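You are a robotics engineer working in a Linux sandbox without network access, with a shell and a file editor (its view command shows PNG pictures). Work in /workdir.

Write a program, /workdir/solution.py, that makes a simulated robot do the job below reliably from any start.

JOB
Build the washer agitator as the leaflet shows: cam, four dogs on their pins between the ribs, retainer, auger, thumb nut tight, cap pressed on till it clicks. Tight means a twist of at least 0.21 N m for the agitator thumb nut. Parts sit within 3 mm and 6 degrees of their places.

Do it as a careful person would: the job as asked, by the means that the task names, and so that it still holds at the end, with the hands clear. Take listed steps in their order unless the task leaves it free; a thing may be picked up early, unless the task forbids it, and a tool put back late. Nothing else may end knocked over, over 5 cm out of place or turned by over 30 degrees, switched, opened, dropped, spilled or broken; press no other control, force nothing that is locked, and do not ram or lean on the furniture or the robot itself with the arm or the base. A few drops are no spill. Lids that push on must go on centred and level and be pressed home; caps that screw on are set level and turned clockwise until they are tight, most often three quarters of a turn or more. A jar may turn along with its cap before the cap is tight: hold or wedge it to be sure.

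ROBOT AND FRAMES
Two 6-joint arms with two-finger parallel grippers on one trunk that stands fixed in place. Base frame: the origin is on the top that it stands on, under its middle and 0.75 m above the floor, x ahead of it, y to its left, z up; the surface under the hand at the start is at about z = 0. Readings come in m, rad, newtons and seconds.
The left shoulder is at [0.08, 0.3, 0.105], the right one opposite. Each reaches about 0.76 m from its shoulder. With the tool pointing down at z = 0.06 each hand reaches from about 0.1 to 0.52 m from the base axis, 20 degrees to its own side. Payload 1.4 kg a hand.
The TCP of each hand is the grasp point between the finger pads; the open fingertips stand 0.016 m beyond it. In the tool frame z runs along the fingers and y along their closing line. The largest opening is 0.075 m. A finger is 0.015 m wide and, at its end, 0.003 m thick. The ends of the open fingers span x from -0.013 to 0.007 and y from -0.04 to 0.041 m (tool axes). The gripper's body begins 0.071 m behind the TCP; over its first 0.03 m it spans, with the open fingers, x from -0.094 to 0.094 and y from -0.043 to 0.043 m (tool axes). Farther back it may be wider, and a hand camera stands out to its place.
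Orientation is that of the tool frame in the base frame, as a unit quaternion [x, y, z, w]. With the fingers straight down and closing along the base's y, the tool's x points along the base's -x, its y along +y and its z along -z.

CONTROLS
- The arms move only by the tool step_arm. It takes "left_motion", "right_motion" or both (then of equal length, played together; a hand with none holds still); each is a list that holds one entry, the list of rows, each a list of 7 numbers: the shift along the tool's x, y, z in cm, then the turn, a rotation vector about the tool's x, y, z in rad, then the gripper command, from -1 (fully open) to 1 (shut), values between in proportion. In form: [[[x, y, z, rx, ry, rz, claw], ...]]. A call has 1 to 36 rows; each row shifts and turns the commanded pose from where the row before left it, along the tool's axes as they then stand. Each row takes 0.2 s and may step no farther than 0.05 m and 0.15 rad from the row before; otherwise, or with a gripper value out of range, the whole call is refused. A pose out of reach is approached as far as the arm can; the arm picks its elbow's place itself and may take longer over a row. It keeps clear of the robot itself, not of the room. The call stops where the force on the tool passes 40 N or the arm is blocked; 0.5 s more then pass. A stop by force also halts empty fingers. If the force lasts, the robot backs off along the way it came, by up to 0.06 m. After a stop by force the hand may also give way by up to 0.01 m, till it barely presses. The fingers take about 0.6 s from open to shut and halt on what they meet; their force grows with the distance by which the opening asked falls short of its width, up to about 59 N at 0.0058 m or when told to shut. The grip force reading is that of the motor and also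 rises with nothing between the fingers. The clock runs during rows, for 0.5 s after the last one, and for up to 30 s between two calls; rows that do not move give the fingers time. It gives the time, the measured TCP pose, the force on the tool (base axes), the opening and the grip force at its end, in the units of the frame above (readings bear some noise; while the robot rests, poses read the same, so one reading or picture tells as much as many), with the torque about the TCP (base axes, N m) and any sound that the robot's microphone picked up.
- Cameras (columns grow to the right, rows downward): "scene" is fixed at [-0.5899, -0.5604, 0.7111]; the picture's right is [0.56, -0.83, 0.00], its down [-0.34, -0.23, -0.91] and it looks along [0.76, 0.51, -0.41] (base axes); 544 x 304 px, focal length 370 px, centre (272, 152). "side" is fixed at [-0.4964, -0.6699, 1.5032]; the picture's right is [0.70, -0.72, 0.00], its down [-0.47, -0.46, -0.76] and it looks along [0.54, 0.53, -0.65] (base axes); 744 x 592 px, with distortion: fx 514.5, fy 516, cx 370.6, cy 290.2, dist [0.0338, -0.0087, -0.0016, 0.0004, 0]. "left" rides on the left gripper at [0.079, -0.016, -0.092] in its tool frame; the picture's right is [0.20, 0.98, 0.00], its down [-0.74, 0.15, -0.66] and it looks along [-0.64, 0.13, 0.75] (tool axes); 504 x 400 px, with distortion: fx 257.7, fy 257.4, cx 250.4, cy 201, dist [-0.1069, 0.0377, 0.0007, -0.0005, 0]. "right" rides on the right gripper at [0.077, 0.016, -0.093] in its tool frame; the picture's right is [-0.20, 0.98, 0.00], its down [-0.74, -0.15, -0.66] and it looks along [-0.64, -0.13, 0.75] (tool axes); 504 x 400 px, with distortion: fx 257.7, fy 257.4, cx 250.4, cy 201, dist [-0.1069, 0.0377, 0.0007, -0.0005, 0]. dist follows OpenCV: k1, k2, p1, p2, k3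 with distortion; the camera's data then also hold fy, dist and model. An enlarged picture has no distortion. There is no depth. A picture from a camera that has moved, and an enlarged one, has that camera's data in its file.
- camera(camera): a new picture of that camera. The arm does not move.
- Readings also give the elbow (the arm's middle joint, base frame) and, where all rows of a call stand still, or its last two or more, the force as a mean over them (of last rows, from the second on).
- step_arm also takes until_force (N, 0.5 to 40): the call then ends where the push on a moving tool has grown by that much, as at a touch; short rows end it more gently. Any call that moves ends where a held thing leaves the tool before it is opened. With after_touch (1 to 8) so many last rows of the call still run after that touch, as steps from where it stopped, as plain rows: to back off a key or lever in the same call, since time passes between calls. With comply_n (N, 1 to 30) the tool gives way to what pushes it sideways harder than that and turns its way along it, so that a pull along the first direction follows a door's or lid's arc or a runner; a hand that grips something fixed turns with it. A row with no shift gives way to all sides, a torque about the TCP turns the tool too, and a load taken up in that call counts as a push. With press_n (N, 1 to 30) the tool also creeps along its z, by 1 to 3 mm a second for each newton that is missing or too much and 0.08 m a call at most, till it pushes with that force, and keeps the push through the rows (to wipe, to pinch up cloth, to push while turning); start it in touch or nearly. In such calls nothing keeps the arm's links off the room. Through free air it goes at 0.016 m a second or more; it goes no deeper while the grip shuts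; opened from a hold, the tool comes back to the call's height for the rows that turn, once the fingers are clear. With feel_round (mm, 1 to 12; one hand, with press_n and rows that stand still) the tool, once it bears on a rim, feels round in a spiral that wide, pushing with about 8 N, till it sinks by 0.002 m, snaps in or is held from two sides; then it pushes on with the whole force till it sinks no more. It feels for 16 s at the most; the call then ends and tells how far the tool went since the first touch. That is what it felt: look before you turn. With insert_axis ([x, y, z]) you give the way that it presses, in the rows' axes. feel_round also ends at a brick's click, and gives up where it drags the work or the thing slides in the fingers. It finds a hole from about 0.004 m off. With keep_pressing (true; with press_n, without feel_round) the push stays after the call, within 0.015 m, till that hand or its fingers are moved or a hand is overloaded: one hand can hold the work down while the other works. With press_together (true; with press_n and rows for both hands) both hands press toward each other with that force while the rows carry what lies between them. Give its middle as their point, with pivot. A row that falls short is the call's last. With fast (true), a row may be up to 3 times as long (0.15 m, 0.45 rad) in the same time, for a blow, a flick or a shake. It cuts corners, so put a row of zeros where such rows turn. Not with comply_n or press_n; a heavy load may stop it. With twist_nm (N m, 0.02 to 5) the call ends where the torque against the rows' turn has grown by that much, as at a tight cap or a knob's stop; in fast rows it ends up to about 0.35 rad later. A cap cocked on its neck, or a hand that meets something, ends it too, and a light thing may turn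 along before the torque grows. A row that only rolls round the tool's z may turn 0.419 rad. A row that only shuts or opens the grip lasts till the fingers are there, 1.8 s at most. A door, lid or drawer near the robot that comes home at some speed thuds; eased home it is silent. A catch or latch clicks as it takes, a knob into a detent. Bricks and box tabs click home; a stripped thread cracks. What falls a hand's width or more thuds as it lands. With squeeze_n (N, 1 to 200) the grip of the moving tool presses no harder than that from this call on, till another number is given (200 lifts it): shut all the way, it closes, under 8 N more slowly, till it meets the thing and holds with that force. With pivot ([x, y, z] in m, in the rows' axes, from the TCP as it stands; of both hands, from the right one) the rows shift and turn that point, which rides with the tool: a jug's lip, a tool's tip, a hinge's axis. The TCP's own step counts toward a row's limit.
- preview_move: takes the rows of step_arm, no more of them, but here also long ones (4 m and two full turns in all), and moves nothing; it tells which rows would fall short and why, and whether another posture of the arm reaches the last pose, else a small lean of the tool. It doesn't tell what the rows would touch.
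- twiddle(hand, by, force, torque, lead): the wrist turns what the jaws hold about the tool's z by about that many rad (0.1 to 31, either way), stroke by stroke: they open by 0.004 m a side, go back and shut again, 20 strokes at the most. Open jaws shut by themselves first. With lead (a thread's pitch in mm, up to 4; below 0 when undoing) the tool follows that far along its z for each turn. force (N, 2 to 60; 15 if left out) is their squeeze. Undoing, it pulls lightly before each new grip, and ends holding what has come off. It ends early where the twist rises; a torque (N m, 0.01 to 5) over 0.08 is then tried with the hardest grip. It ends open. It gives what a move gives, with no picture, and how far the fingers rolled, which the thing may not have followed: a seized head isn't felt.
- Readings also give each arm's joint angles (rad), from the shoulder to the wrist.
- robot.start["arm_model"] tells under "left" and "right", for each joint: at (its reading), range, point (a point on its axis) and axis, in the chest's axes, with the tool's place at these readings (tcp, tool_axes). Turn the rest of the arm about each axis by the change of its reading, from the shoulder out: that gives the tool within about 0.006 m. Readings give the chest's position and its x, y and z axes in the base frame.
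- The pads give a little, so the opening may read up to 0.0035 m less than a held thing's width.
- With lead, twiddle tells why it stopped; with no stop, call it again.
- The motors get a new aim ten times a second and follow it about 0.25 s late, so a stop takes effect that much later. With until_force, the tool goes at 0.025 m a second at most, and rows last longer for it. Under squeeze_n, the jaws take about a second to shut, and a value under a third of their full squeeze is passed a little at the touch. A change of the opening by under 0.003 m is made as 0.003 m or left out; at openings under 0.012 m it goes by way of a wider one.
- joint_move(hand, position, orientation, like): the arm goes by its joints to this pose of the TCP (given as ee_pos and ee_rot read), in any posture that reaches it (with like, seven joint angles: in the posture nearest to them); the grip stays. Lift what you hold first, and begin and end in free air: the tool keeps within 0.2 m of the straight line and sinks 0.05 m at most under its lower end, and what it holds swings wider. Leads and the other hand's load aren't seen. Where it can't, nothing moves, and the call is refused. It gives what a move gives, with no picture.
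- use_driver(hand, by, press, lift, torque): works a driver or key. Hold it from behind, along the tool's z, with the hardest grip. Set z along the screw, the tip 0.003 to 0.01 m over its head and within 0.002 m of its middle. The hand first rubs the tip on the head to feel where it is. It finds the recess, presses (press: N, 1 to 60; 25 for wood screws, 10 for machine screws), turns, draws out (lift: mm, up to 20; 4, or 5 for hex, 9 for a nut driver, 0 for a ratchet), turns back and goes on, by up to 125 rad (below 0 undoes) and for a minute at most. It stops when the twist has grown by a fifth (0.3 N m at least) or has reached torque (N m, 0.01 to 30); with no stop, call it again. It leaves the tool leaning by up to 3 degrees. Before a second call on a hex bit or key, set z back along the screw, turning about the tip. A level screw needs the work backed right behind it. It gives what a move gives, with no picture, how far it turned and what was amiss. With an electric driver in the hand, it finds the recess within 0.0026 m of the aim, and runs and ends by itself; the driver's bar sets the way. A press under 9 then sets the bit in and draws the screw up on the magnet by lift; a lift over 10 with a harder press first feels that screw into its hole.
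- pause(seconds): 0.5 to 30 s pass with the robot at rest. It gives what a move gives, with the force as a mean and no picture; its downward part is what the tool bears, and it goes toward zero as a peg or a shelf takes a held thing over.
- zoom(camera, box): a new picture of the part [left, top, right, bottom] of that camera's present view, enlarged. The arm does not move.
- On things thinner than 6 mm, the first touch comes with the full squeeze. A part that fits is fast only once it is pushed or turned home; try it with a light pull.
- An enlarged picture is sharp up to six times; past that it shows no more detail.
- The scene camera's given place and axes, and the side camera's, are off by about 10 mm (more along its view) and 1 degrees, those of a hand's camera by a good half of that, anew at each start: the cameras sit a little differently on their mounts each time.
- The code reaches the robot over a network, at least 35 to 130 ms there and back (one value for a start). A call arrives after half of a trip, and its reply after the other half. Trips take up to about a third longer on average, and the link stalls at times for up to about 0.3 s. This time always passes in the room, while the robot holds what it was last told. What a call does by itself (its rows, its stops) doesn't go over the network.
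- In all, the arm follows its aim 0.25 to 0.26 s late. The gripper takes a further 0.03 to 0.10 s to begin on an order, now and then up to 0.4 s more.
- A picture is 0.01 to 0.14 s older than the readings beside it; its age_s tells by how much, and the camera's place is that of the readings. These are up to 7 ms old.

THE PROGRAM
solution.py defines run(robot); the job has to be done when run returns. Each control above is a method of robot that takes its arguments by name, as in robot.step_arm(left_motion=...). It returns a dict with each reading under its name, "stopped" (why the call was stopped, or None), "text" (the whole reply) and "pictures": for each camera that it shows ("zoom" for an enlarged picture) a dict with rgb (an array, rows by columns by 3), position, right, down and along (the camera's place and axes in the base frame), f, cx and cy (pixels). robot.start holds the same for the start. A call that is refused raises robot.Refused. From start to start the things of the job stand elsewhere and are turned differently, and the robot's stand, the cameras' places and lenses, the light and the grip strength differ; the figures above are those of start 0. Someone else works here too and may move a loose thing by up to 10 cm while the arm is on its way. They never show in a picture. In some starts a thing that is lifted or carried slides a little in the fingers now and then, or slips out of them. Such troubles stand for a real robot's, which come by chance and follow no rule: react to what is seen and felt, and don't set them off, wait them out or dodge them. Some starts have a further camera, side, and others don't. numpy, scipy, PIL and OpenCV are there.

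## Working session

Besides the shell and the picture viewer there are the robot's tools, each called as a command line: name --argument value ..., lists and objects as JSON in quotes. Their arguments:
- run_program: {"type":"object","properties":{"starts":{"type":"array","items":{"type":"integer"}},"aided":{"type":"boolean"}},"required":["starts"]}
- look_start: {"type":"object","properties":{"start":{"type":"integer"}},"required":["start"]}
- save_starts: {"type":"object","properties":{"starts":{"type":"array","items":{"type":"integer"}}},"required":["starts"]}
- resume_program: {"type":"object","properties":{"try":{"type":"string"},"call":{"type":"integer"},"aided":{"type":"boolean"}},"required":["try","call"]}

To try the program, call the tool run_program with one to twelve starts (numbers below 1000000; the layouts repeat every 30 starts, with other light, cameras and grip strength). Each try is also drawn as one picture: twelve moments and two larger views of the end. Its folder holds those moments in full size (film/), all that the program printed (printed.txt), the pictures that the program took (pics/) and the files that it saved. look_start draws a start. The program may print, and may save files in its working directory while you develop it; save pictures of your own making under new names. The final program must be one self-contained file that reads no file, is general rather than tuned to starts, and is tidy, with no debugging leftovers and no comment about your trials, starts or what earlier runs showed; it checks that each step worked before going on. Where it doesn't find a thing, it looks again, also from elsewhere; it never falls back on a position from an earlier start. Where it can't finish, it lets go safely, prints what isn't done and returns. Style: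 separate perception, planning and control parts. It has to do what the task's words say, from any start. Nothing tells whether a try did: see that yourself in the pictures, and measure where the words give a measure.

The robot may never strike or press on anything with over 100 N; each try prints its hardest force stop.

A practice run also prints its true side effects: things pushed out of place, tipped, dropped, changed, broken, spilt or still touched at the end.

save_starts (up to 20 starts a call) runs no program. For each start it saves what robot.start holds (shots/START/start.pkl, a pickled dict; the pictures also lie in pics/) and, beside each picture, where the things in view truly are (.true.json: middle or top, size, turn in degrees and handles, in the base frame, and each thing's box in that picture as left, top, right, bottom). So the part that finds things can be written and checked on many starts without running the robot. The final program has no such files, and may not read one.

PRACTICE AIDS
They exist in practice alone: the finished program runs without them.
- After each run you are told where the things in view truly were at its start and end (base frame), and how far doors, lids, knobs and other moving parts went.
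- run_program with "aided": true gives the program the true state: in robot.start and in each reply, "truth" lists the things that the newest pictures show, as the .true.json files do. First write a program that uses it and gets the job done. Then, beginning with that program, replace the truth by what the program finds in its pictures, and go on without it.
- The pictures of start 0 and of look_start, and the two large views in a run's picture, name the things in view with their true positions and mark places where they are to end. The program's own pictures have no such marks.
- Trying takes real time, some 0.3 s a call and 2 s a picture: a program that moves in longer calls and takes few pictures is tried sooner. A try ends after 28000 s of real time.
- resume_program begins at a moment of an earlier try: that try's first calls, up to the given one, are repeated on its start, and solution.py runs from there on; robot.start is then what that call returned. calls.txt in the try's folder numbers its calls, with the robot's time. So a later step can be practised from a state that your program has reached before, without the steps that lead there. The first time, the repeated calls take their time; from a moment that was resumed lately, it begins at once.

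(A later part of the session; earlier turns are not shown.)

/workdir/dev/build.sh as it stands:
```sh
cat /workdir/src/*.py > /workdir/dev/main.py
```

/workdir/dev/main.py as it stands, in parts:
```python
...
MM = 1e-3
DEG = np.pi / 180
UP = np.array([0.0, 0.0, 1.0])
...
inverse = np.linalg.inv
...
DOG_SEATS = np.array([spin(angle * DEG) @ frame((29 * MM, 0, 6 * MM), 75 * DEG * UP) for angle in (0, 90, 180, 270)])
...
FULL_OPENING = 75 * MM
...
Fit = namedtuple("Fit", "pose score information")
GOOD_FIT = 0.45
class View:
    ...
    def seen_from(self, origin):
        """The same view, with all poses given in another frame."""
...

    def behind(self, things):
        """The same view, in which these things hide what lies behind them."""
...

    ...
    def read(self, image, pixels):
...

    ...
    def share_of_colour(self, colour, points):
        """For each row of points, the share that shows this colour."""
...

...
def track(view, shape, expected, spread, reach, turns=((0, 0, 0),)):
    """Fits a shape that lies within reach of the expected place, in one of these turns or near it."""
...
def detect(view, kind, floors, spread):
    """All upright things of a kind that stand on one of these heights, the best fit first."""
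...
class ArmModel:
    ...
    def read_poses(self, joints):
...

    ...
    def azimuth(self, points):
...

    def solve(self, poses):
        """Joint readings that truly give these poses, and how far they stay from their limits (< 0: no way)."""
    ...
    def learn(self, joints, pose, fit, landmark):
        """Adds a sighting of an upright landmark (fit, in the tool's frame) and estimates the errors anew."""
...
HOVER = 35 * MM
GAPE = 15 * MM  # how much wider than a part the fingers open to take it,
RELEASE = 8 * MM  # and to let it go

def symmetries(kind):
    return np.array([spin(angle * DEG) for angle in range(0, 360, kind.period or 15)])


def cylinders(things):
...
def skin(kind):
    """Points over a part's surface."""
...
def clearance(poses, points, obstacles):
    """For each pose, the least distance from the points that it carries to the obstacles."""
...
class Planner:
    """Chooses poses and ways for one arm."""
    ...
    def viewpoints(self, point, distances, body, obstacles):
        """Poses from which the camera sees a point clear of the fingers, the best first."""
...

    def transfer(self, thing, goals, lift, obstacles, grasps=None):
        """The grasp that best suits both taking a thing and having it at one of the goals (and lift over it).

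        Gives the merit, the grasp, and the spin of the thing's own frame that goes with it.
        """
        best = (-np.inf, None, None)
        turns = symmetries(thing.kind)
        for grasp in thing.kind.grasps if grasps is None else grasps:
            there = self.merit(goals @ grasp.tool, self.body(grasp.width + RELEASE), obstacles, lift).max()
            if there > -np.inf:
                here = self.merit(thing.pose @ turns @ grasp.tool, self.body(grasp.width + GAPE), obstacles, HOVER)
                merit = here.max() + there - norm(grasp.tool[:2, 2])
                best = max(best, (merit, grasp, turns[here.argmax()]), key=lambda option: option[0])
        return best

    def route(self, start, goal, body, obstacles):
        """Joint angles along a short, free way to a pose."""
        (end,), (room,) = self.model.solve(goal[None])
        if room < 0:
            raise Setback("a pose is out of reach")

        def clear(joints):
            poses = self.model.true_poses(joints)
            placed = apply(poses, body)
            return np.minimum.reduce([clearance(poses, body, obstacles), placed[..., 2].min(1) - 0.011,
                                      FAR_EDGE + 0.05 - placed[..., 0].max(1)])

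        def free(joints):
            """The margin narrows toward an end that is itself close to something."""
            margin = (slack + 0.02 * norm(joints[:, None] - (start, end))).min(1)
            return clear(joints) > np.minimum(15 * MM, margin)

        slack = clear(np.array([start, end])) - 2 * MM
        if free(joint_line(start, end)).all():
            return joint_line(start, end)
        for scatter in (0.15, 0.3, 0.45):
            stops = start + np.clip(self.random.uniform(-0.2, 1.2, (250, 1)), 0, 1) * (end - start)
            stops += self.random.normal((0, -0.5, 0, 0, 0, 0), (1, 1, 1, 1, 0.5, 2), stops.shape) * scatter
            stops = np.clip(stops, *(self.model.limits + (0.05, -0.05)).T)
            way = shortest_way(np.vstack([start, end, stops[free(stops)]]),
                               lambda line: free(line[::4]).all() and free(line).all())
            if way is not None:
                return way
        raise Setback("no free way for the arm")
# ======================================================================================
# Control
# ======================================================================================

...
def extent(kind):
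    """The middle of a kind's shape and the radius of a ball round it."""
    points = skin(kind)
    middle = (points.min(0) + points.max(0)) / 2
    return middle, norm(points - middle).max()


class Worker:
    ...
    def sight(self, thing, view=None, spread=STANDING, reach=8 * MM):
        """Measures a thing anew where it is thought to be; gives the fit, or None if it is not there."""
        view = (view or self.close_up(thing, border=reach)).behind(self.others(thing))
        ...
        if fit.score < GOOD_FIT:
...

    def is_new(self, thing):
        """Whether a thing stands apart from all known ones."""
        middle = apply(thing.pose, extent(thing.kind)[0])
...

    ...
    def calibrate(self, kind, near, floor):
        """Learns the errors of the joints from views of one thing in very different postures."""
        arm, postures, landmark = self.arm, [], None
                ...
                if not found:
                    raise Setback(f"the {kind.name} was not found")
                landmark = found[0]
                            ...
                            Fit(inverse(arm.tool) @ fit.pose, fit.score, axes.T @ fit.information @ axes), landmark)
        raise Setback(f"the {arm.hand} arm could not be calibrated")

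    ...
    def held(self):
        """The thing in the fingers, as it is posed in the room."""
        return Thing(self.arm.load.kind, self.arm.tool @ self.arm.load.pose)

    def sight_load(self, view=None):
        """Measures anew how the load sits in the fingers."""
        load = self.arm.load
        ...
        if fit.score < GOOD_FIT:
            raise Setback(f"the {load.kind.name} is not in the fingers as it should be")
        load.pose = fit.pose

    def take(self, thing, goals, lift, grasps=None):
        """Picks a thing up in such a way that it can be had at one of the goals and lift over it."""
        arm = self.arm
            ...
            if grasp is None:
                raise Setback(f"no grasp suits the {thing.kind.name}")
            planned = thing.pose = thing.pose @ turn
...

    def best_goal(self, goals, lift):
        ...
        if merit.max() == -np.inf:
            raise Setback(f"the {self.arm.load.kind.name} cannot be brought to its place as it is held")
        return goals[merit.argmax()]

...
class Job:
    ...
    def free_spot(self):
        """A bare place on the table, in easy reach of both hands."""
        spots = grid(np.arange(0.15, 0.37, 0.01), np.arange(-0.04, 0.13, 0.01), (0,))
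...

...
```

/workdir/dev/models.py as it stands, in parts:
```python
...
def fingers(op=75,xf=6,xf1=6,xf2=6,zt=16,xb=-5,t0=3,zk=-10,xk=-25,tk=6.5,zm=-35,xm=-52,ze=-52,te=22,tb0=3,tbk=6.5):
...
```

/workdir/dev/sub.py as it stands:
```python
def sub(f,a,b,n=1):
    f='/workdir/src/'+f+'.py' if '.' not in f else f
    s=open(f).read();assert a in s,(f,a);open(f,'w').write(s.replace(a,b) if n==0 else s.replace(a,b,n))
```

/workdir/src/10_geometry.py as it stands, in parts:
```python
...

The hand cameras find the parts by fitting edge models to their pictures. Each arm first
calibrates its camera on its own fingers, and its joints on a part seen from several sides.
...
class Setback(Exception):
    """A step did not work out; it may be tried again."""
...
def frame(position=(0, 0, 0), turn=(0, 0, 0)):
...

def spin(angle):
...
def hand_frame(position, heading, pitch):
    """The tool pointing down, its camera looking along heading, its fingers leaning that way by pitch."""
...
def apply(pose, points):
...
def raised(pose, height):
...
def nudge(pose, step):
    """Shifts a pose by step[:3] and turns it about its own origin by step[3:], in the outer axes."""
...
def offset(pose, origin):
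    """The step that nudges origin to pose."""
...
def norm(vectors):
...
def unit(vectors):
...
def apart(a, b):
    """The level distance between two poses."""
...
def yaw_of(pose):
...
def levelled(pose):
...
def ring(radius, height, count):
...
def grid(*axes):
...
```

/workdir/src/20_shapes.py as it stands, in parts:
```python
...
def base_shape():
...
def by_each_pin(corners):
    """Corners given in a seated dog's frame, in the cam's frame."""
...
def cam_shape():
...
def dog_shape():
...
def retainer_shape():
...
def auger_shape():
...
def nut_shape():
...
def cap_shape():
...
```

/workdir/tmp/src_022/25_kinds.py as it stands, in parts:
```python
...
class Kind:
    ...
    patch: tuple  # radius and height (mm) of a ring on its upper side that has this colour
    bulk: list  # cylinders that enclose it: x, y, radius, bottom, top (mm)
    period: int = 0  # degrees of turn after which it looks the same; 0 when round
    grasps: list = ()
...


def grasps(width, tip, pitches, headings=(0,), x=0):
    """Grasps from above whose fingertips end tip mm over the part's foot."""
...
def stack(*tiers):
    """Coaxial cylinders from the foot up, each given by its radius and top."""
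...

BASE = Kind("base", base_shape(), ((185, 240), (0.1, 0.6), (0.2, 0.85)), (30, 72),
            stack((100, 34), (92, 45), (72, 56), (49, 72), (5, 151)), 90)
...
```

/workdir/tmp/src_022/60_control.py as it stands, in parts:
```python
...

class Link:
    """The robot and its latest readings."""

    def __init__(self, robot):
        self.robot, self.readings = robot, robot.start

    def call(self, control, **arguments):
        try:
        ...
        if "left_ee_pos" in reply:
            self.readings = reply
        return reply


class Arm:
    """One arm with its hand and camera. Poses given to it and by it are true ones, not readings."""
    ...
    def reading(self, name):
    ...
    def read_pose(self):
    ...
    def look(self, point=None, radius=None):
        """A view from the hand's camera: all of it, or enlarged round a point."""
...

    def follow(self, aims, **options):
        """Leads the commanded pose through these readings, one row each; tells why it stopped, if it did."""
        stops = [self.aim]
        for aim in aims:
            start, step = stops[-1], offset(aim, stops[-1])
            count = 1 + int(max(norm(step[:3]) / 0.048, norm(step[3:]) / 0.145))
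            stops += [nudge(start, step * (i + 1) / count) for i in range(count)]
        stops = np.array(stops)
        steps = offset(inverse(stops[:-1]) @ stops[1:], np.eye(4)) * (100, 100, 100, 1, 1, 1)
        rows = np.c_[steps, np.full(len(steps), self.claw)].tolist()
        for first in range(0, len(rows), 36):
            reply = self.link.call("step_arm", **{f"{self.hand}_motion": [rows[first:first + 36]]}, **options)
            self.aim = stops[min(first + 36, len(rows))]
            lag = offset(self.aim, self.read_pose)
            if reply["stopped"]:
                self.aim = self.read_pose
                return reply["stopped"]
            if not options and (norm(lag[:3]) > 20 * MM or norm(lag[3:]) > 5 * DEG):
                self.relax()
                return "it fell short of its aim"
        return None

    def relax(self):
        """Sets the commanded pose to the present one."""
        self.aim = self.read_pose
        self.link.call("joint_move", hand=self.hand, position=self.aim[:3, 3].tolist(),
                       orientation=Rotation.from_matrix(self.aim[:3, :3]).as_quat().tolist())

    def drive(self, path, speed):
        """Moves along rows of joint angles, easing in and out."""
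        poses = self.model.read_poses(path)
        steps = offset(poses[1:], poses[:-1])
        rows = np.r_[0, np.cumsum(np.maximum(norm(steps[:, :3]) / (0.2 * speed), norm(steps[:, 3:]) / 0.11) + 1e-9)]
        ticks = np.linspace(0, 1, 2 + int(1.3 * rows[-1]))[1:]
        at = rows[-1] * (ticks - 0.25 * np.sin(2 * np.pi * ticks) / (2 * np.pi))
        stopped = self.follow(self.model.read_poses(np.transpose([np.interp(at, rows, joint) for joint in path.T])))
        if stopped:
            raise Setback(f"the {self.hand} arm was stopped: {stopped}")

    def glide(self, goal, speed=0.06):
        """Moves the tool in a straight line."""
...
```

View /workdir/tmp/a.png

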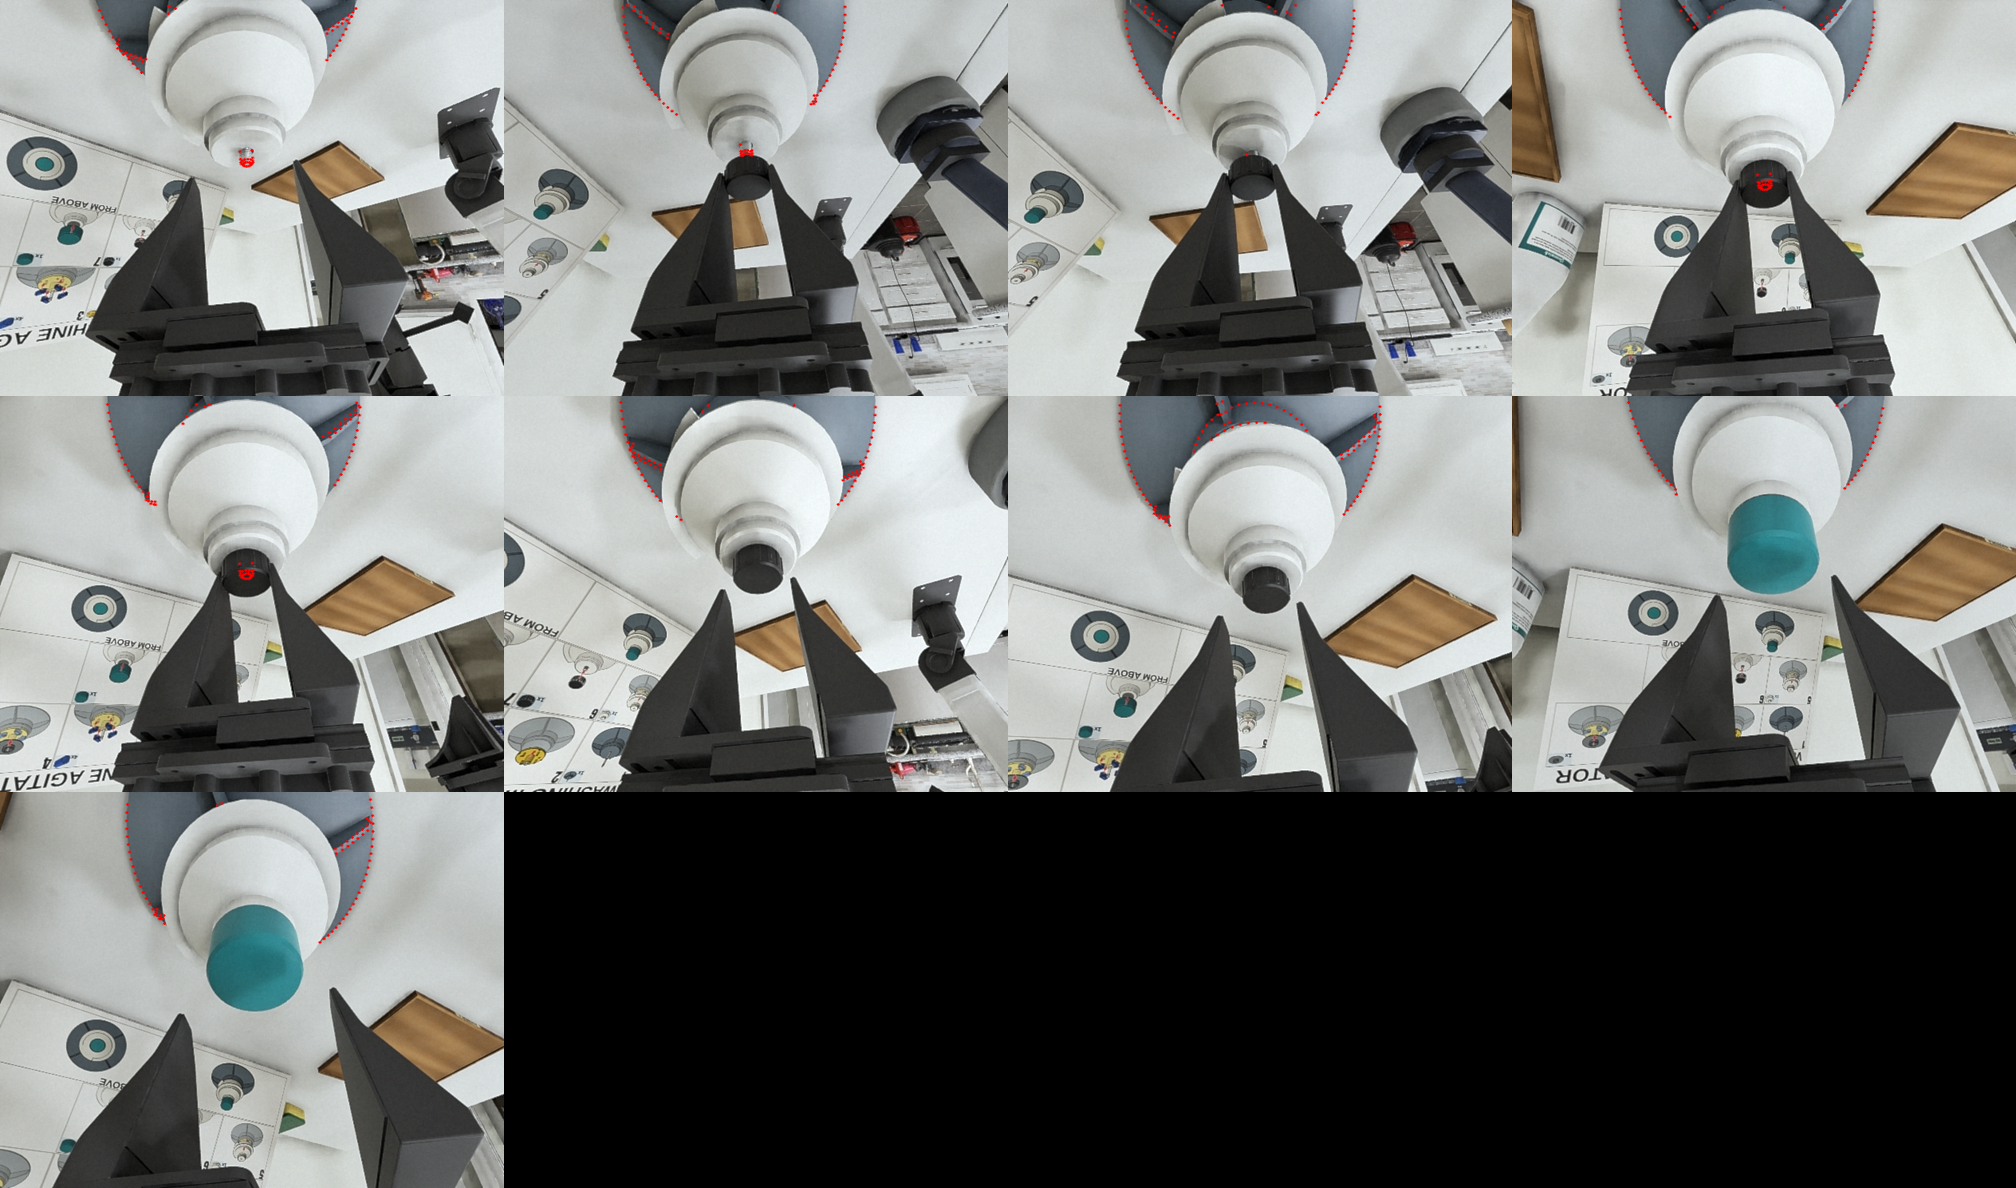

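```bash
cd /workdir; cat > tmp/e.py <<'E'
import sys,re;sys.path.insert(0,'/workdir/dev')
from sub import sub
s=open('/workdir/src/25_kinds.py').read()
s=s[:s.index('BASE = Kind(')]
s=s.replace('''    bulk: list  # cylinders that enclose it: x, y, radius, bottom, top (mm)
''','''    bulk: list  # cylinders that enclose it: x, y, radius, bottom, top (mm)
''')
s+='''BASE = Kind("base", base_shape(), ((185, 240), (0.1, 0.6), (0.2, 0.85)), (80, 23),
            stack((100, 34), (92, 45), (72, 56), (49, 72), (5, 151)), 90)
CAM = Kind("cam", cam_shape(), ((38, 62), (0.45, 1), (0.6, 2)), (38, 6),
           stack((43, 6), (11, 36)) + [(x, y, 2.6, 6, z) for x, y, z in np.vstack(
               by_each_pin([(0, 0, 15), (12.5, -7.9, 4), (12.5, 7.9, 4)]))],
           90, grasps(22, 21, (0, 10, 17, 24), range(0, 90, 15)))
DOG = Kind("dog", dog_shape(), ((205, 232), (0.5, 1), (0.45, 2)), (5.2, 14),
           [(0, 0, 7, 0, 14), (8, 0, 6.5, 0, 14), (15, 0, 6, 0, 14)], 360,
           grasps(26.8, 4, (0, 10), (90, 270), x=6.6), count=4)
RETAINER = Kind("retainer", retainer_shape(), ((0, 360), (0, 0.2), (0.35, 0.85)), (31, 3),
                stack((41, 3), (16, 17)), 0, grasps(32, 5.5, (0, 10, 17, 24)))
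AUGER = Kind("auger", auger_shape(), ((0, 360), (0, 0.15), (0.8, 2)), (14, 84),
             stack((61, 42), (49, 50), (38, 60), (26, 84)), 360,
             grasps(52, 65, (20, 27, 34, 41), range(0, 360, 20)))
NUT = Kind("thumb nut", nut_shape(), ((0, 360), (0, 0.45), (0, 0.36)), (7, 15),
           stack((14, 15)), 0, grasps(28, 4.5, (17,)))
CAP = Kind("cap", cap_shape(), ((168, 200), (0.4, 1), (0.3, 1.2)), (15, 31),
           stack((26.5, 31)), 0, grasps(52.5, 14, (0, 10, 17, 24)))
KINDS = [BASE, AUGER, CAM, RETAINER, CAP, DOG, NUT]  # in the order of their size

ANY_TURN = np.array([spin(angle * DEG) for angle in range(0, 360, 15)])
HUB_GRASP, = grasps(22, 25, (0,))  # to turn the cam with the dogs on it
NUT_SEAT = 84 * MM  # over the auger's foot, when screwed home


class Fitting:
    """How a part goes onto its guide, in heights over its seat (mm).

    At clear it passes over the guide, at looks it is sighted together with it, at mouth the close fit begins.
    """

    def __init__(self, guide, seats, clear, looks, mouth):
        self.guide, self.seats = guide, seats
        self.clear, self.looks, self.mouth = clear * MM, np.array(looks) * MM, mouth * MM


FITTINGS = {
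    CAM: Fitting(BASE, raised(ANY_TURN, 72 * MM), 93, (93, 83), 79),
    DOG: Fitting(CAM, DOG_SEATS, 30, (30, 20), 15.5),
    RETAINER: Fitting(CAM, raised(ANY_TURN, 21.5 * MM), 72, (72, 25), 14.5),
    AUGER: Fitting(BASE, raised(ANY_TURN, 58 * MM), 107, (45,), 20),
    NUT: Fitting(AUGER, raised(ANY_TURN, NUT_SEAT + 6 * MM), 18, (18, 8), 3.5),
    CAP: Fitting(AUGER, raised(ANY_TURN, 77 * MM), 37, (37, 14), 7),
}


@dataclass(eq=False)
class Thing:
    kind: Kind
    pose: np.ndarray
    riders: list = field(default_factory=list)  # the parts that are fitted onto it

    def move_to(self, pose):
        for rider in self.riders:
            rider.move_to(levelled(pose) @ inverse(levelled(self.pose)) @ rider.pose)
        self.pose = pose

    def with_riders(self):
        return [self] + [thing for rider in self.riders for thing in rider.with_riders()]


class Scene:
    """The things outside the hands. Of one that is sought, the pose only tells where to begin looking."""

    def __init__(self):
        sides = {BASE: -0.14, AUGER: -0.44, CAP: -0.44, NUT: -0.44, CAM: 0.27, RETAINER: 0.27, DOG: 0.27}
        self.sought = [Thing(kind, frame((0.28, sides[kind], 0))) for kind in KINDS for _ in range(kind.count)]
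        self.standing = []

    def things(self, *spared):
        return [thing for root in self.standing for thing in root.with_riders() if thing not in spared]

    def loose(self, kind):
        return [thing for thing in self.standing if thing.kind is kind]

    def fitted(self, kind):
        return [thing for base in self.loose(BASE) for thing in base.with_riders() if thing.kind is kind]

    def lose(self, thing):
        self.standing.remove(thing)
        self.sought.append(thing)

    def find(self, thing, pose):
        thing.move_to(pose)
        self.sought.remove(thing)
        self.standing.append(thing)

    def join(self, part, guide):
        self.standing.remove(part)
        guide.riders.append(part)


'''
open('/workdir/src/25_kinds.py','w').write(s)
s=open('/workdir/src/60_control.py').read()
s=s[:s.index('    def follow(self')]
s=s.replace('''        self.robot, self.readings = robot, robot.start
''','''        self.robot, self.readings = robot, robot.start
        self.sounds = ""
''').replace('''            self.readings = reply
''','''            self.readings = reply
        self.sounds += f" {reply.get('heard') or ''}".rstrip()
''').replace('"""The robot and its latest readings."""','"""The robot, its latest readings and what it has heard."""')
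s+='''    def follow(self, aims, **options):
        """Leads the commanded pose through these readings, one row each; tells whether twist_nm stopped it."""
        stops = [self.aim]
        for aim in aims:
            start, step = stops[-1], offset(aim, stops[-1])
            count = 1 + int(max(norm(step[:3]) / 0.048, norm(step[3:]) / 0.145))
            stops += [nudge(start, step * (i + 1) / count) for i in range(count)]
        stops = np.array(stops)
        steps = offset(inverse(stops[:-1]) @ stops[1:], np.eye(4)) * (100, 100, 100, 1, 1, 1)
        rows = np.c_[steps, np.full(len(steps), self.claw)].tolist()
        for first in range(0, len(rows), 36):
            reply = self.link.call("step_arm", **{f"{self.hand}_motion": [rows[first:first + 36]]}, **options)
            self.aim = self.read_pose if reply["stopped"] else stops[min(first + 36, len(rows))]
            if reply["stopped"] and "twist_nm" in options and "torque" in reply["stopped"]:
                return True
            if reply["stopped"]:
                raise Setback(f"the {self.hand} arm was stopped: {reply['stopped']}")
            lag = offset(self.aim, self.read_pose)
            if not options and (norm(lag[:3]) > 25 * MM or norm(lag[3:]) > 10 * DEG):
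                raise Setback(f"the {self.hand} arm fell short of its aim")
        return False

    def relax(self):
        """Sets the commanded pose to the present one."""
        self.aim = self.read_pose
        self.link.call("joint_move", hand=self.hand, position=self.aim[:3, 3].tolist(),
                       orientation=Rotation.from_matrix(self.aim[:3, :3]).as_quat().tolist(),
                       like=self.reading("joint angles").tolist())

    def drive(self, path, speed):
        """Moves along rows of joint angles, easing in and out."""
        poses = self.model.read_poses(path)
        steps = offset(poses[1:], poses[:-1])
        rows = np.r_[0, np.cumsum(np.maximum(norm(steps[:, :3]) / (0.2 * speed), norm(steps[:, 3:]) / 0.11) + 1e-9)]
        ticks = np.linspace(0, 1, 2 + int(1.3 * rows[-1]))[1:]
        at = rows[-1] * (ticks - 0.25 * np.sin(2 * np.pi * ticks) / (2 * np.pi))
        self.follow(self.model.read_poses(np.transpose([np.interp(at, rows, joint) for joint in path.T])))

    def glide(self, goal, speed=0.06):
        """Moves the tool in a straight line."""
        start = self.tool
        joints, room = self.model.solve(np.array([nudge(start, share * offset(goal, start))
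                                                  for share in np.linspace(0, 1, 8)]))
        if room[1:].min() < -0.02:
            raise Setback("a pose is out of reach")
        self.drive(joints, speed)

    def swing(self, centre, angle, sink=0.0, **options):
        """Turns the hand about the vertical through a point while it sinks, keeping up any push."""
        poses = [frame(centre - share * sink * UP, share * angle * UP) @ frame(-centre) @ self.tool
                 for share in np.linspace(0, 1, 2 + int(abs(angle) / (7.5 * DEG)))]
        aims = self.model.read_poses(self.model.solve(np.array(poses))[0])
        return self.follow([nudge(aim, offset(self.aim, aims[0])) for aim in aims[1:]], **options)

    def miss(self, goal, point):
        """The step from the tool's pose to the goal, the shift being that of a point in the tool's frame."""
        return offset(goal @ frame(point), self.tool @ frame(point))

    def shift_aim(self, step, point=np.zeros(3)):
        self.follow([nudge(self.aim @ frame(point), step) @ frame(-point)])

    def settle(self, goal, point=np.zeros(3), within=0.7 * MM):
        """Works off what the soft joints leave of the way to a goal."""
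        for _ in range(10):
            miss = self.miss(goal, point)
            if norm(miss[:3] * (1, 1, 0.6)) < within and norm(miss[3:]) < 1 * DEG:
                return
            miss[:3] *= min(1, 5 * MM / norm(miss[:3]))
            self.shift_aim(miss * (0.8, 0.8, 0.8, 0.5, 0.5, 0.5), point)

    def lower(self, goal, point, leeway=2 * MM):
        """Steps down toward a goal, steering by leeway at most, till the hand is held up; gives its height."""
        high, low = self.model.read_poses(self.model.solve(np.array([self.tool, raised(self.tool, -0.02)]))[0])
        stride = offset(low @ frame(point), high @ frame(point)) * STRIDE / 0.02
        heights, steered = [], np.zeros(6)
        while True:
            miss = self.miss(goal, point)
            heights.append(-miss[2])
            if heights[-1] < -6 * MM or len(heights) > 3 and heights[-4] - heights[-1] < STRIDE:
                return heights[-1]
            steer = steered + miss * (0.5, 0.5, 0, 0, 0, 0)
            steer *= min(1, leeway / (norm(steer) + 1e-9))
            self.shift_aim(stride + steer - steered, point)
            steered = steer

    def wiggle(self, radius):
        """Circles round the commanded place, so that a part on the edge of its hole slides in."""
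        self.follow([frame(shift) @ self.aim for shift in ring(radius, 0, 10)] * 2 + [self.aim])

    def insert(self, goal, point):
        """Lowers a part into a close fit, wiggling where it catches; gives its height over the goal."""
        height = self.lower(goal, point)
        for radius in (2.5 * MM, 4 * MM, 5.5 * MM):
            if height < SEATED:
                break
            self.wiggle(radius)
            if -self.miss(goal, point)[2] < height - 1.5 * MM:
                height = self.lower(goal, point, leeway=0)
        return height

    def push_down(self, force):
        down = self.read_pose[:3, :3].T @ -UP
        self.follow([self.aim] * 15, press_n=force, insert_axis=down.tolist(), keep_pressing=True)

    def open(self, opening):
        self.claw = float(np.clip(1 - 2 * opening / FULL_OPENING, -1, 1))
        self.follow([self.aim] * 2)

    def shut(self, squeeze):
        self.claw = 1.0
        self.follow([self.aim] * 3, squeeze_n=squeeze)


'''
s=s.replace('''class Link:''','''STRIDE = 2.5 * MM  # of a step toward a touch
SEATED = 2.5 * MM  # a part that comes to rest lower than this over its seat is in


class Link:''')
open('/workdir/src/60_control.py','w').write(s)
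sub('50_planning','''def symmetries(kind):
    return np.array([spin(angle * DEG) for angle in range(0, 360, kind.period or 15)])
''','''def symmetries(kind):
    return ANY_TURN[::max(1, kind.period // 15)]
''')
sub('50_planning','def transfer(self, thing, goals, lift, obstacles, grasps=None):','def transfer(self, thing, goals, lift, obstacles):')
sub('50_planning','thing.kind.grasps if grasps is None else grasps','thing.kind.grasps')
sub('50_planning','''        raise Setback("no free way for the arm")
''','''        raise Setback("no free way for the arm")


''')
E
python tmp/e.py
cat > src/70_skills.py <<'E'
# ======================================================================================
# Skills of one arm
# ======================================================================================

BOARD = 8 * MM  # the height of the parts boards' floors
ROUGH = np.r_[[15 * MM] * 3, [4 * DEG] * 2, 10 * DEG]  # doubts about poses: before the arm is calibrated,
STANDING = np.r_[5 * MM, 5 * MM, 3 * MM, 0.6 * DEG, 0.6 * DEG, 10 * DEG]  # of a thing that stands upright,
HELD = np.r_[3 * MM, 1 * MM, 3 * MM, 2 * DEG, 5 * DEG, 5 * DEG]  # and of one in the fingers, in the tool's axes
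SQUEEZE = 25  # N
FIRM_SQUEEZE = 45
STROKE = 110 * DEG  # of the hand on the nut
SNUG = 0.15  # N m of twist that end a stroke
TIGHT = 0.32  # N m of twist beyond what the idle joints read
FINGERTIPS = 16 * MM * UP


def extent(kind):
    """The middle of a kind's shape and the radius of a ball round it."""
    points = skin(kind)
    middle = (points.min(0) + points.max(0)) / 2
    return middle, norm(points - middle).max()


class Worker:
    """Looks for things, takes them, turns them and fits them together with one arm."""

    def __init__(self, arm, scene):
        self.arm, self.scene = arm, scene
        self.planner = Planner(arm.model, arm.mount)
        self.side = 1 if arm.hand == "left" else -1
        self.vacated = None  # the last pose on the table that a thing was taken from

    # ---- getting about

    def obstacles(self, *spared):
        anywhere = [(0, 0, 1, 0, skin(thing.kind)[:, 2].max() + BOARD / 2) for thing in self.scene.sought]
        return np.vstack([cylinders(self.scene.things(*spared)), *anywhere])

    def body(self):
        return self.planner.body(self.arm.opening, self.arm.load)

    def facing(self, point, heading=0.0):
        """A level frame at a point, turned by heading from the way that the arm reaches for it."""
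        return frame(point, (self.arm.model.azimuth(point) + heading) * UP)

    def travel(self, goal):
        path = self.planner.route(self.arm.joints, goal, self.body(), self.obstacles())
        self.arm.drive(path, 0.12 if self.arm.load else 0.18)

    def rise(self, least=HOVER):
        """Goes straight up by least, and on till the hand is clear of everything or can go no higher."""
        heights = np.arange(0, 0.16, 0.005)
        poses = np.array([raised(self.arm.tool, height) for height in heights])
        reached = max(1, np.sum(np.minimum.accumulate(self.arm.model.solve(poses)[1]) > -0.01))
        clear = (heights > least - MM) & (clearance(poses, self.body(), self.obstacles()) > 10 * MM)
        self.arm.glide(poses[np.r_[clear[:reached - 1], True].argmax()])

    def park(self):
        goal = hand_frame((0.27, 0.36 * self.side, 0.2), 0, 14 * DEG)
        if norm(self.arm.miss(goal, np.zeros(3))[:3]) > 15 * MM:
            self.travel(goal)

    def go_to_see(self, point, distances):
        for pose in self.planner.viewpoints(point, distances, self.body(), self.obstacles())[:4]:
            try:
                path = self.planner.route(self.arm.joints, pose, self.body(), self.obstacles())
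            except Setback:
                continue
            self.arm.drive(path, 0.18)
            return True
        return False

    # ---- looking

    def close_up(self, thing, border=8 * MM):
        middle, radius = extent(thing.kind)
        return self.arm.look(apply(thing.pose, middle), radius + border)

    def sight(self, thing, spread=STANDING, reach=8 * MM):
        """Measures a thing anew where it is thought to be; gives the fit, or None if it is not there."""
        view = self.close_up(thing, reach).behind(self.scene.things(thing) + ([self.held()] if self.arm.load else []))
        sway = 40 if thing.kind is CAM else 8 if thing.kind.period else 0
        turns = [angle * DEG * UP for angle in range(-sway, sway + 1, 8)]
        fit = track(view, thing.kind.shape, levelled(thing.pose), spread, reach, turns)
        if fit.score < GOOD_FIT:
            return None
        thing.move_to(fit.pose)
        return fit

    def confirm(self, thing, reach=8 * MM):
        """Measures a thing anew that has to be there."""
        if not self.sight(thing, reach=reach):
            if thing in self.scene.standing:
                self.scene.lose(thing)
            raise Setback(f"the {thing.kind.name} is not where it was")

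    def is_new(self, thing):
        """Whether a thing stands apart from all known ones."""
        middle = apply(thing.pose, extent(thing.kind)[0])
        return all(norm(middle[:2] - (x, y)) > radius + 4 * MM for x, y, radius, _, _ in cylinders(self.scene.things()))

    def search(self, wanted, spread=STANDING, floors=(0, BOARD)):
        """Looks over this arm's side of the table, the likeliest place first, till these things are found."""
        likeliest = np.r_[wanted[0].pose[:2, 3], 0]
        places = grid((0.17, 0.28, 0.39), self.side * np.array((-0.05, 0.1, 0.25, 0.4, 0.55)), (0,))
        for place in [likeliest, *sorted(places, key=lambda place: norm(place - likeliest))]:
            if wanted and self.go_to_see(place, (0.26, 0.3, 0.34, 0.38)):
                view = self.arm.look()
                for kind in KINDS:
                    self.pick_out(view, [thing for thing in wanted if thing.kind is kind], spread, floors)
                wanted = [thing for thing in wanted if thing in self.scene.sought]

    def pick_out(self, view, wanted, spread, floors):
        """Finds what a view shows of some sought things of one kind."""
        for fit in detect(view.behind(self.scene.things()), wanted[0].kind, floors, spread) if wanted else ():
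            seen = Thing(wanted[0].kind, fit.pose) if wanted else None
            if seen and self.is_new(seen) and self.sight(seen, spread):
                self.scene.find(wanted.pop(), seen.pose)

    def calibrate(self, kind, floor):
        """Learns the errors of the joints from views of one thing in very different postures."""
        arm, scene, postures = self.arm, self.scene, []
        thing, = [thing for thing in scene.sought + scene.standing if thing.kind is kind]
        landmark = Thing(kind, thing.pose)
        for _ in range(14):
            if thing in scene.sought:
                self.search([thing], ROUGH, floor + np.arange(-20, 21, 8) * MM)
                if thing in scene.sought:
                    raise Setback(f"the {kind.name} was not found")
                landmark = Thing(kind, thing.pose)
            elif len(postures) == 7:
                return
            elif postures:
                middle, radius = extent(kind)
                poses = self.planner.viewpoints(apply(thing.pose, middle), 0.14 + radius + np.array((0, 0.04, 0.08)),
                                                self.body(), self.obstacles())
                joints = arm.model.solve(poses)[0]
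                novelty = norm((joints[:, None] - np.array(postures)) * (2, 1, 1, 2, 2, 0.7)).min(1)
                self.travel(poses[novelty.argmax()])
            fit = self.sight(thing, ROUGH, 25 * MM if len(postures) < 3 else 12 * MM)
            if fit is None:
                scene.lose(thing)
                continue
            postures.append(arm.joints)
            axes = np.kron(np.eye(2), arm.tool[:3, :3])
            landmark.pose = frame((*fit.pose[:2, 3], floor), yaw_of(fit.pose) * UP)
            arm.model.learn(arm.joints, arm.read_pose,
                            Fit(inverse(arm.tool) @ fit.pose, fit.score, axes.T @ fit.information @ axes), landmark)
            thing.move_to(landmark.pose)
        raise Setback(f"the {arm.hand} arm could not be calibrated")

    # ---- taking and putting down

    def held(self):
        """The thing in the fingers, as it is posed in the room."""
        return Thing(self.arm.load.kind, self.arm.tool @ self.arm.load.pose)

    def sight_load(self):
        """Measures anew how the load sits in the fingers."""
        load = self.arm.load
        view = self.close_up(self.held()).behind(self.scene.things()).seen_from(self.arm.tool)
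        fit = track(view, load.kind.shape, load.pose, HELD, 6 * MM, [(0, angle * DEG, 0) for angle in (0, -8, 8)])
        if fit.score < GOOD_FIT:
            raise Setback(f"the {load.kind.name} is not in the fingers as it should be")
        load.pose = fit.pose

    def close_on(self, goal, width, squeeze=SQUEEZE):
        """Goes down to a pose and shuts the fingers on a thing of this width."""
        arm = self.arm
        if arm.tool[2, 3] > goal[2, 3] + 20 * MM:
            arm.glide(raised(goal, 15 * MM))
            arm.settle(raised(goal, 15 * MM), within=1.5 * MM)
            arm.glide(goal)
        arm.settle(goal, within=1 * MM)
        arm.shut(squeeze)
        if not width - 4 * MM < arm.opening < width + 2 * MM:
            raise Setback(f"the fingers stand {arm.opening / MM:.0f} mm apart, not {width / MM:.0f} mm")

    def take(self, thing, goals, lift):
        """Picks a thing up in such a way that it can be had at one of the goals and lift over it."""
        arm = self.arm
        for _ in range(3):
            _, grasp, turn = self.planner.transfer(thing, goals, lift, self.obstacles(thing))
            if grasp is None:
                raise Setback(f"no grasp suits the {thing.kind.name}")
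            planned = thing.pose = thing.pose @ turn
            arm.open(grasp.width + GAPE)
            self.travel(raised(planned @ grasp.tool, HOVER))
            self.confirm(thing, reach=18 * MM)
            if apart(thing.pose, planned) < 8 * MM:
                break
        self.close_on(levelled(thing.pose) @ grasp.tool, grasp.width)
        self.scene.standing.remove(thing)
        if thing.pose[2, 3] < 2 * BOARD:
            self.vacated = levelled(thing.pose)
        arm.load = Thing(thing.kind, inverse(arm.tool) @ thing.pose)
        arm.load.pose[1, 3] = inverse(grasp.tool)[1, 3]
        self.rise()
        self.sight_load()

    def best_goal(self, goals, lift):
        """The index of the pose for the load that suits the hand best."""
        tools = goals @ inverse(self.arm.load.pose)
        merit = self.planner.merit(tools, self.planner.body(self.arm.opening + RELEASE), self.obstacles(), lift, least=0)
        if merit.max() == -np.inf:
            raise Setback(f"the {self.arm.load.kind.name} cannot be brought to its place as it is held")
        return merit.argmax()

    def release(self):
        """Takes the load as standing where it is; gives it."""
        thing, self.arm.load = self.held(), None
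        self.scene.standing.append(thing)
        return thing

    def let_go(self):
        self.arm.relax()
        self.arm.open(self.arm.opening + RELEASE)
        self.rise()

    def put_down(self, goals):
        arm = self.arm
        goal = goals[self.best_goal(goals, HOVER)]
        self.travel(raised(goal, HOVER) @ inverse(arm.load.pose))
        self.sight_load()
        tool = goal @ inverse(arm.load.pose)
        arm.glide(raised(tool, 8 * MM))
        arm.settle(raised(tool, 8 * MM), arm.load.pose[:3, 3], 2 * MM)
        arm.lower(tool, arm.load.pose[:3, 3])
        thing = self.release()
        self.let_go()
        self.confirm(thing)
        return thing

    def recover(self):
        """Gets the hand empty and into free air."""
        arm = self.arm
        arm.relax()
        if arm.load and arm.opening < 5 * MM:
            self.scene.lose(self.release())
        if not arm.load:
            arm.open(max(arm.opening + RELEASE, 30 * MM) if arm.claw == 1 else arm.opening)
        self.rise(HOVER if arm.tool[2, 3] < 0.05 else 0)
        if arm.load:
            self.put_down(self.vacated @ ANY_TURN)

    # ---- assembling

    def thread_on(self, guide, seats, fitting):
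        """Lowers the load onto one of these seats, given in the guide's frame; gives that seat."""
        arm = self.arm
        seat = seats[self.best_goal(levelled(guide.pose) @ seats, fitting.clear)]

        def tool_at(height):
            return raised(levelled(guide.pose) @ seat, height) @ inverse(arm.load.pose)

        def hover(height, within):
            if abs(arm.miss(tool_at(height), arm.load.pose[:3, 3])[2]) > 3 * MM:
                arm.glide(tool_at(height))
            arm.settle(tool_at(height), arm.load.pose[:3, 3], within)

        self.travel(tool_at(fitting.clear))
        self.sight_load()
        self.best_goal(levelled(guide.pose) @ seat[None], fitting.clear)
        hover(fitting.clear, 1.5 * MM)
        for height in [*fitting.looks, *[fitting.looks[-1]] * 2]:
            hover(height, 1.5 * MM)
            if height != fitting.clear:
                self.sight_load()
            self.confirm(guide, reach=12 * MM)
            if height == fitting.looks[-1]:
                hover(fitting.mouth + 3 * MM, 0.7 * MM)
                if arm.insert(tool_at(0), arm.load.pose[:3, 3]) < SEATED:
                    return seat
        raise Setback(f"the {arm.load.kind.name} does not go down onto its seat")

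    def check_seat(self, part, guide, seat):
        """Makes sure by sight that a part lies in its seat."""
        self.confirm(part)
        placed = part.pose
        self.sight(guide)
        miss = offset(placed, levelled(guide.pose) @ seat)
        aside = norm(np.cross(miss[:3], unit(placed[:3, 3] - (self.arm.tool @ self.arm.mount)[:3, 3])))
        if aside > 2 * MM or norm(miss[:3]) > 5 * MM or part.kind is DOG and abs(miss[5]) > 4.5 * DEG:
            raise Setback(f"the {part.kind.name} does not lie in its seat")

    def grip_to_turn(self, thing, grasp, heading, squeeze=SQUEEZE):
        """Grips a round thing on the shaft; the fingers may be round it already."""
        goal = self.facing(thing.pose[:3, 3], heading) @ grasp.tool
        if norm(self.arm.miss(goal, np.zeros(3))[:3]) > 15 * MM:
            self.arm.open(grasp.width + GAPE)
            self.travel(raised(goal, 25 * MM))
        self.confirm(thing)
        self.close_on(self.facing(thing.pose[:3, 3], heading) @ grasp.tool, grasp.width, squeeze)

    def turn_cam(self, cam, angle):
        self.grip_to_turn(cam, HUB_GRASP, -angle / 2)
        self.arm.swing(cam.pose[:3, 3], angle)
        cam.move_to(cam.pose @ spin(angle))
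        self.let_go()
        self.confirm(cam)

    def start_thread(self):
        """Gives the nut in the fingers its first turn, and tries with a light pull that the thread has taken."""
        arm, load = self.arm, self.arm.load
        nut = self.release()
        arm.swing(nut.pose[:3, 3], -STROKE)
        arm.relax()
        height = arm.tool[2, 3]
        arm.shift_aim(np.r_[8 * MM * UP, 0, 0, 0])
        if arm.tool[2, 3] > height + 4.5 * MM:
            self.scene.standing.remove(nut)
            arm.load = load
            raise Setback("the nut's thread has not taken")
        return nut

    def screw_home(self, nut):
        """Turns the nut clockwise, stroke by stroke, till the twist shows it to be tight."""
        arm, (grasp,), idle = self.arm, NUT.grasps, [0.1]
        for _ in range(40):
            self.grip_to_turn(nut, grasp, STROKE / 2, FIRM_SQUEEZE)
            centre, start = nut.pose[:3, 3], arm.tool
            if not arm.swing(centre, -STROKE, 1.5 * MM, twist_nm=SNUG):
                idle.append(arm.reading("torque")[2])
            else:
                for _ in range(8):
                    arm.swing(centre, -2 * DEG)
                    if arm.reading("torque")[2] > max(np.median(idle), 0.1) + TIGHT:
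                        self.let_go()
                        return
            arm.open(grasp.width + RELEASE)
            arm.relax()
            arm.swing(centre, offset(start, arm.tool)[5])
        raise Setback("the nut does not get tight")

    def press_home(self, cap):
        """Pushes on the middle of the cap with the shut fingertips, harder and harder, till it clicks."""
        arm = self.arm

        def tool_at(height):
            top = self.facing(cap.pose[:3, 3] + (skin(CAP)[:, 2].max() + height) * UP)
            return top @ hand_frame((0, 0, 0), 0, 12 * DEG) @ frame(-FINGERTIPS)

        arm.shut(SQUEEZE)
        self.travel(tool_at(12 * MM))
        self.confirm(cap)
        arm.settle(tool_at(6 * MM), FINGERTIPS, 1 * MM)
        arm.lower(tool_at(0), FINGERTIPS)
        for force in (10, 14, 18, 22, 26, 30, 30):
            arm.push_down(force)
            if self.has_clicked():
                break
        arm.relax()
        arm.glide(tool_at(15 * MM))
        if not self.has_clicked():
            raise Setback("the cap has not clicked")

    def has_clicked(self):
        return "snap" in self.arm.link.sounds or "click" in self.arm.link.sounds


E
cat > src/80_job.py <<'E'
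# ======================================================================================
# The job
# ======================================================================================

TABLE = ((0, 360), (0, 0.2), (0.6, 2))  # its colour
ATTEMPTS = 6


class Job:
    def __init__(self, robot):
        self.link, self.scene = Link(robot), Scene()
        self.left, self.right = (Worker(Arm(self.link, hand), self.scene) for hand in ("left", "right"))
        self.busy = self.right  # the other arm is parked
        self.middle_view = None
        self.steps = [("find the base", self.prepare_right),
                      ("find the parts", self.prepare_left),
                      ("fit the cam", lambda: self.fit(CAM)),
                      *((f"fit dog {number + 1}", self.fit_dog) for number in range(DOG.count)),
                      ("fit the retainer", lambda: self.fit(RETAINER)),
                      ("fit the auger", lambda: self.fit(AUGER)),
                      ("start the thumb nut", self.start_nut),
                      ("tighten the thumb nut", self.tighten_nut),
                      ("set the cap on", self.set_cap_on),
                      ("press the cap home", self.press_cap),
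                      ("take the hands away", self.clear_hands)]

    def run(self):
        while self.steps and self.attempt(*self.steps[0]):
            del self.steps[0]
        if self.steps:
            self.withdraw()
            print("Not done:", "; ".join(name for name, _ in self.steps))
        else:
            print("The agitator is built.")

    def attempt(self, name, step):
        for number in range(ATTEMPTS):
            try:
                if number:
                    self.busy.recover()
                if self.middle_view:
                    self.take_stock(doubt_base=number > 0)
                step()
                return True
            except Setback as setback:
                print(f"Trying to {name}: {setback}.")
        return False

    def withdraw(self):
        for action in (self.busy.recover, self.clear_hands):
            try:
                action()
            except Setback as setback:
                print(f"Withdrawing: {setback}.")

    def use(self, worker):
        if worker is not self.busy:
            self.busy.park()
            self.busy = worker
        return worker

    def clear_hands(self):
        self.busy.park()

    # ---- knowing where things are

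    def prepare_right(self):
        for worker in (self.right, self.left):
            shoulder = worker.arm.model.points[0]
            place = shoulder + 0.24 * unit((worker.arm.tool[:3, 3] - shoulder) * (1, 1, 0))
            worker.arm.glide(hand_frame((*place[:2], 0.205), worker.arm.model.azimuth(place), 16 * DEG), 0.12)
        self.right.calibrate(BASE, 0)
        self.right.search([thing for thing in self.scene.sought if thing.pose[1, 3] < 0])

    def prepare_left(self):
        self.use(self.left).calibrate(CAM, BOARD)
        self.take_stock()
        if not self.use(self.left).go_to_see(np.array((0.23, 0.05, 0)), (0.3, 0.34, 0.38)):
            raise Setback("the middle of the table cannot be seen")
        self.middle_view = self.left.arm.look()

    def take_stock(self, doubt_base=False):
        """Finds what is sought, first with the nearer arm and then with either."""
        for base in self.scene.loose(BASE) if doubt_base else ():
            if self.use(self.right).go_to_see(base.pose[:3, 3] + 0.05 * UP, (0.24, 0.28, 0.32)):
                if not self.right.sight(base, reach=20 * MM):
                    self.scene.lose(base)
                    self.right.rise(0)
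        for either in (False, True):
            for worker in (self.left, self.right):
                wanted = [thing for thing in self.scene.sought if either or thing.pose[1, 3] * worker.side > 0]
                if wanted:
                    self.use(worker).search(wanted)
        if self.scene.sought:
            raise Setback(f"the {self.scene.sought[0].kind.name} is nowhere to be seen")

    # ---- getting a part into the right hand

    def free_spot(self):
        """A bare place on the table, in easy reach of both hands."""
        spots = grid(np.arange(0.15, 0.37, 0.01), np.arange(-0.04, 0.13, 0.01), (0,))
        merit = -np.maximum(*(norm(spots[:, :2] - worker.arm.model.points[0, :2]) for worker in (self.left, self.right)))
        merit += np.minimum(clearance(np.array([frame(spot) for spot in spots]), np.array([10 * MM * UP]),
                                      cylinders(self.scene.things())), 0.08) * 3
        for radius in (15, 30, 45, 55):
            bare = self.middle_view.share_of_colour(TABLE, spots[:, None] + ring(radius * MM, 0, 24))
            merit -= 2 * (1 - bare)
        return spots[merit.argmax()]

    def ease(self, part, goals, lift, spared):
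        """How well the right hand can take a part and bring it to one of the goals."""
        return self.right.planner.transfer(part, goals, lift, self.right.obstacles(spared))[0]

    def fetch(self, kind, goals, lift):
        """The right hand takes a part; if it is beyond its reach, the left sets it down between them first."""
        part = min(self.scene.loose(kind), key=lambda thing: apart(thing.pose, goals[0]))
        if part.pose[1, 3] > 0.13 or part.pose[1, 3] > -0.1 and self.ease(part, goals, lift, part) == -np.inf:
            poses = frame(self.free_spot()) @ ANY_TURN
            if kind is DOG:
                ease = np.array([self.ease(Thing(kind, pose), goals, lift, part) for pose in poses])
                poses = poses[ease >= ease.max() - 0.25]
            self.use(self.left).take(part, poses, HOVER)
            part = self.left.put_down(poses)
        self.use(self.right).take(part, goals, lift)

    # ---- the steps

    def bring(self, kind, seats):
        """Lowers a part onto one of these seats and keeps hold of it; gives its guide and the seat."""
        fitting = FITTINGS[kind]
        guide, = self.scene.fitted(fitting.guide)
        self.fetch(kind, levelled(guide.pose) @ seats, fitting.clear)
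        return guide, self.right.thread_on(guide, seats, fitting)

    def fit(self, kind, seats=None):
        guide, seat = self.bring(kind, FITTINGS[kind].seats if seats is None else seats)
        part = self.right.release()
        self.right.let_go()
        self.right.check_seat(part, guide, seat)
        self.scene.join(part, guide)
        part.move_to(frame((levelled(guide.pose) @ seat)[:3, 3], yaw_of(part.pose) * UP))

    def fit_dog(self):
        """Fits a dog to a free pin, first turning the cam if none of those suits the hand."""
        (cam,), planner = self.scene.fitted(CAM), self.right.planner
        free = np.array([seat for seat in DOG_SEATS
                         if all(apart(cam.pose @ seat, dog.pose) > 15 * MM for dog in cam.riders)])
        obstacles = self.right.obstacles(*cam.with_riders(), *self.scene.loose(DOG))

        def merit(angle):
            goals = levelled(cam.pose) @ spin(angle) @ free
            return max(planner.merit(goals @ grasp.tool, planner.body(grasp.width + RELEASE), obstacles,
                                     FITTINGS[DOG].clear).max() for grasp in DOG.grasps) - 0.4 * (angle != 0)

        angle = max(np.arange(-90, 91, 30) * DEG, key=merit)
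        if angle:
            self.use(self.right).turn_cam(cam, angle)
        self.fit(DOG, free)

    def start_nut(self):
        auger, = self.scene.fitted(AUGER)
        yaw = yaw_of(self.right.facing(auger.pose[:3, 3], STROKE / 2)) - yaw_of(auger.pose)
        self.bring(NUT, FITTINGS[NUT].seats[:1] @ spin(yaw))
        nut = self.right.start_thread()
        self.scene.join(nut, auger)
        self.right.let_go()

    def tighten_nut(self):
        (auger,), (nut,) = self.scene.fitted(AUGER), self.scene.fitted(NUT)
        self.use(self.right).screw_home(nut)
        self.right.check_seat(nut, auger, frame(NUT_SEAT * UP))

    def set_cap_on(self):
        self.link.sounds = ""
        self.fit(CAP)

    def press_cap(self):
        (auger,), (cap,) = self.scene.fitted(AUGER), self.scene.fitted(CAP)
        self.use(self.right).press_home(cap)
        self.right.check_seat(cap, auger, FITTINGS[CAP].seats[0])


def run(robot):
    Job(robot).run()
E
sh dev/build.sh; python -c "
import sys;sys.path.insert(0,'dev');import main"
```

```text
(no output)
```

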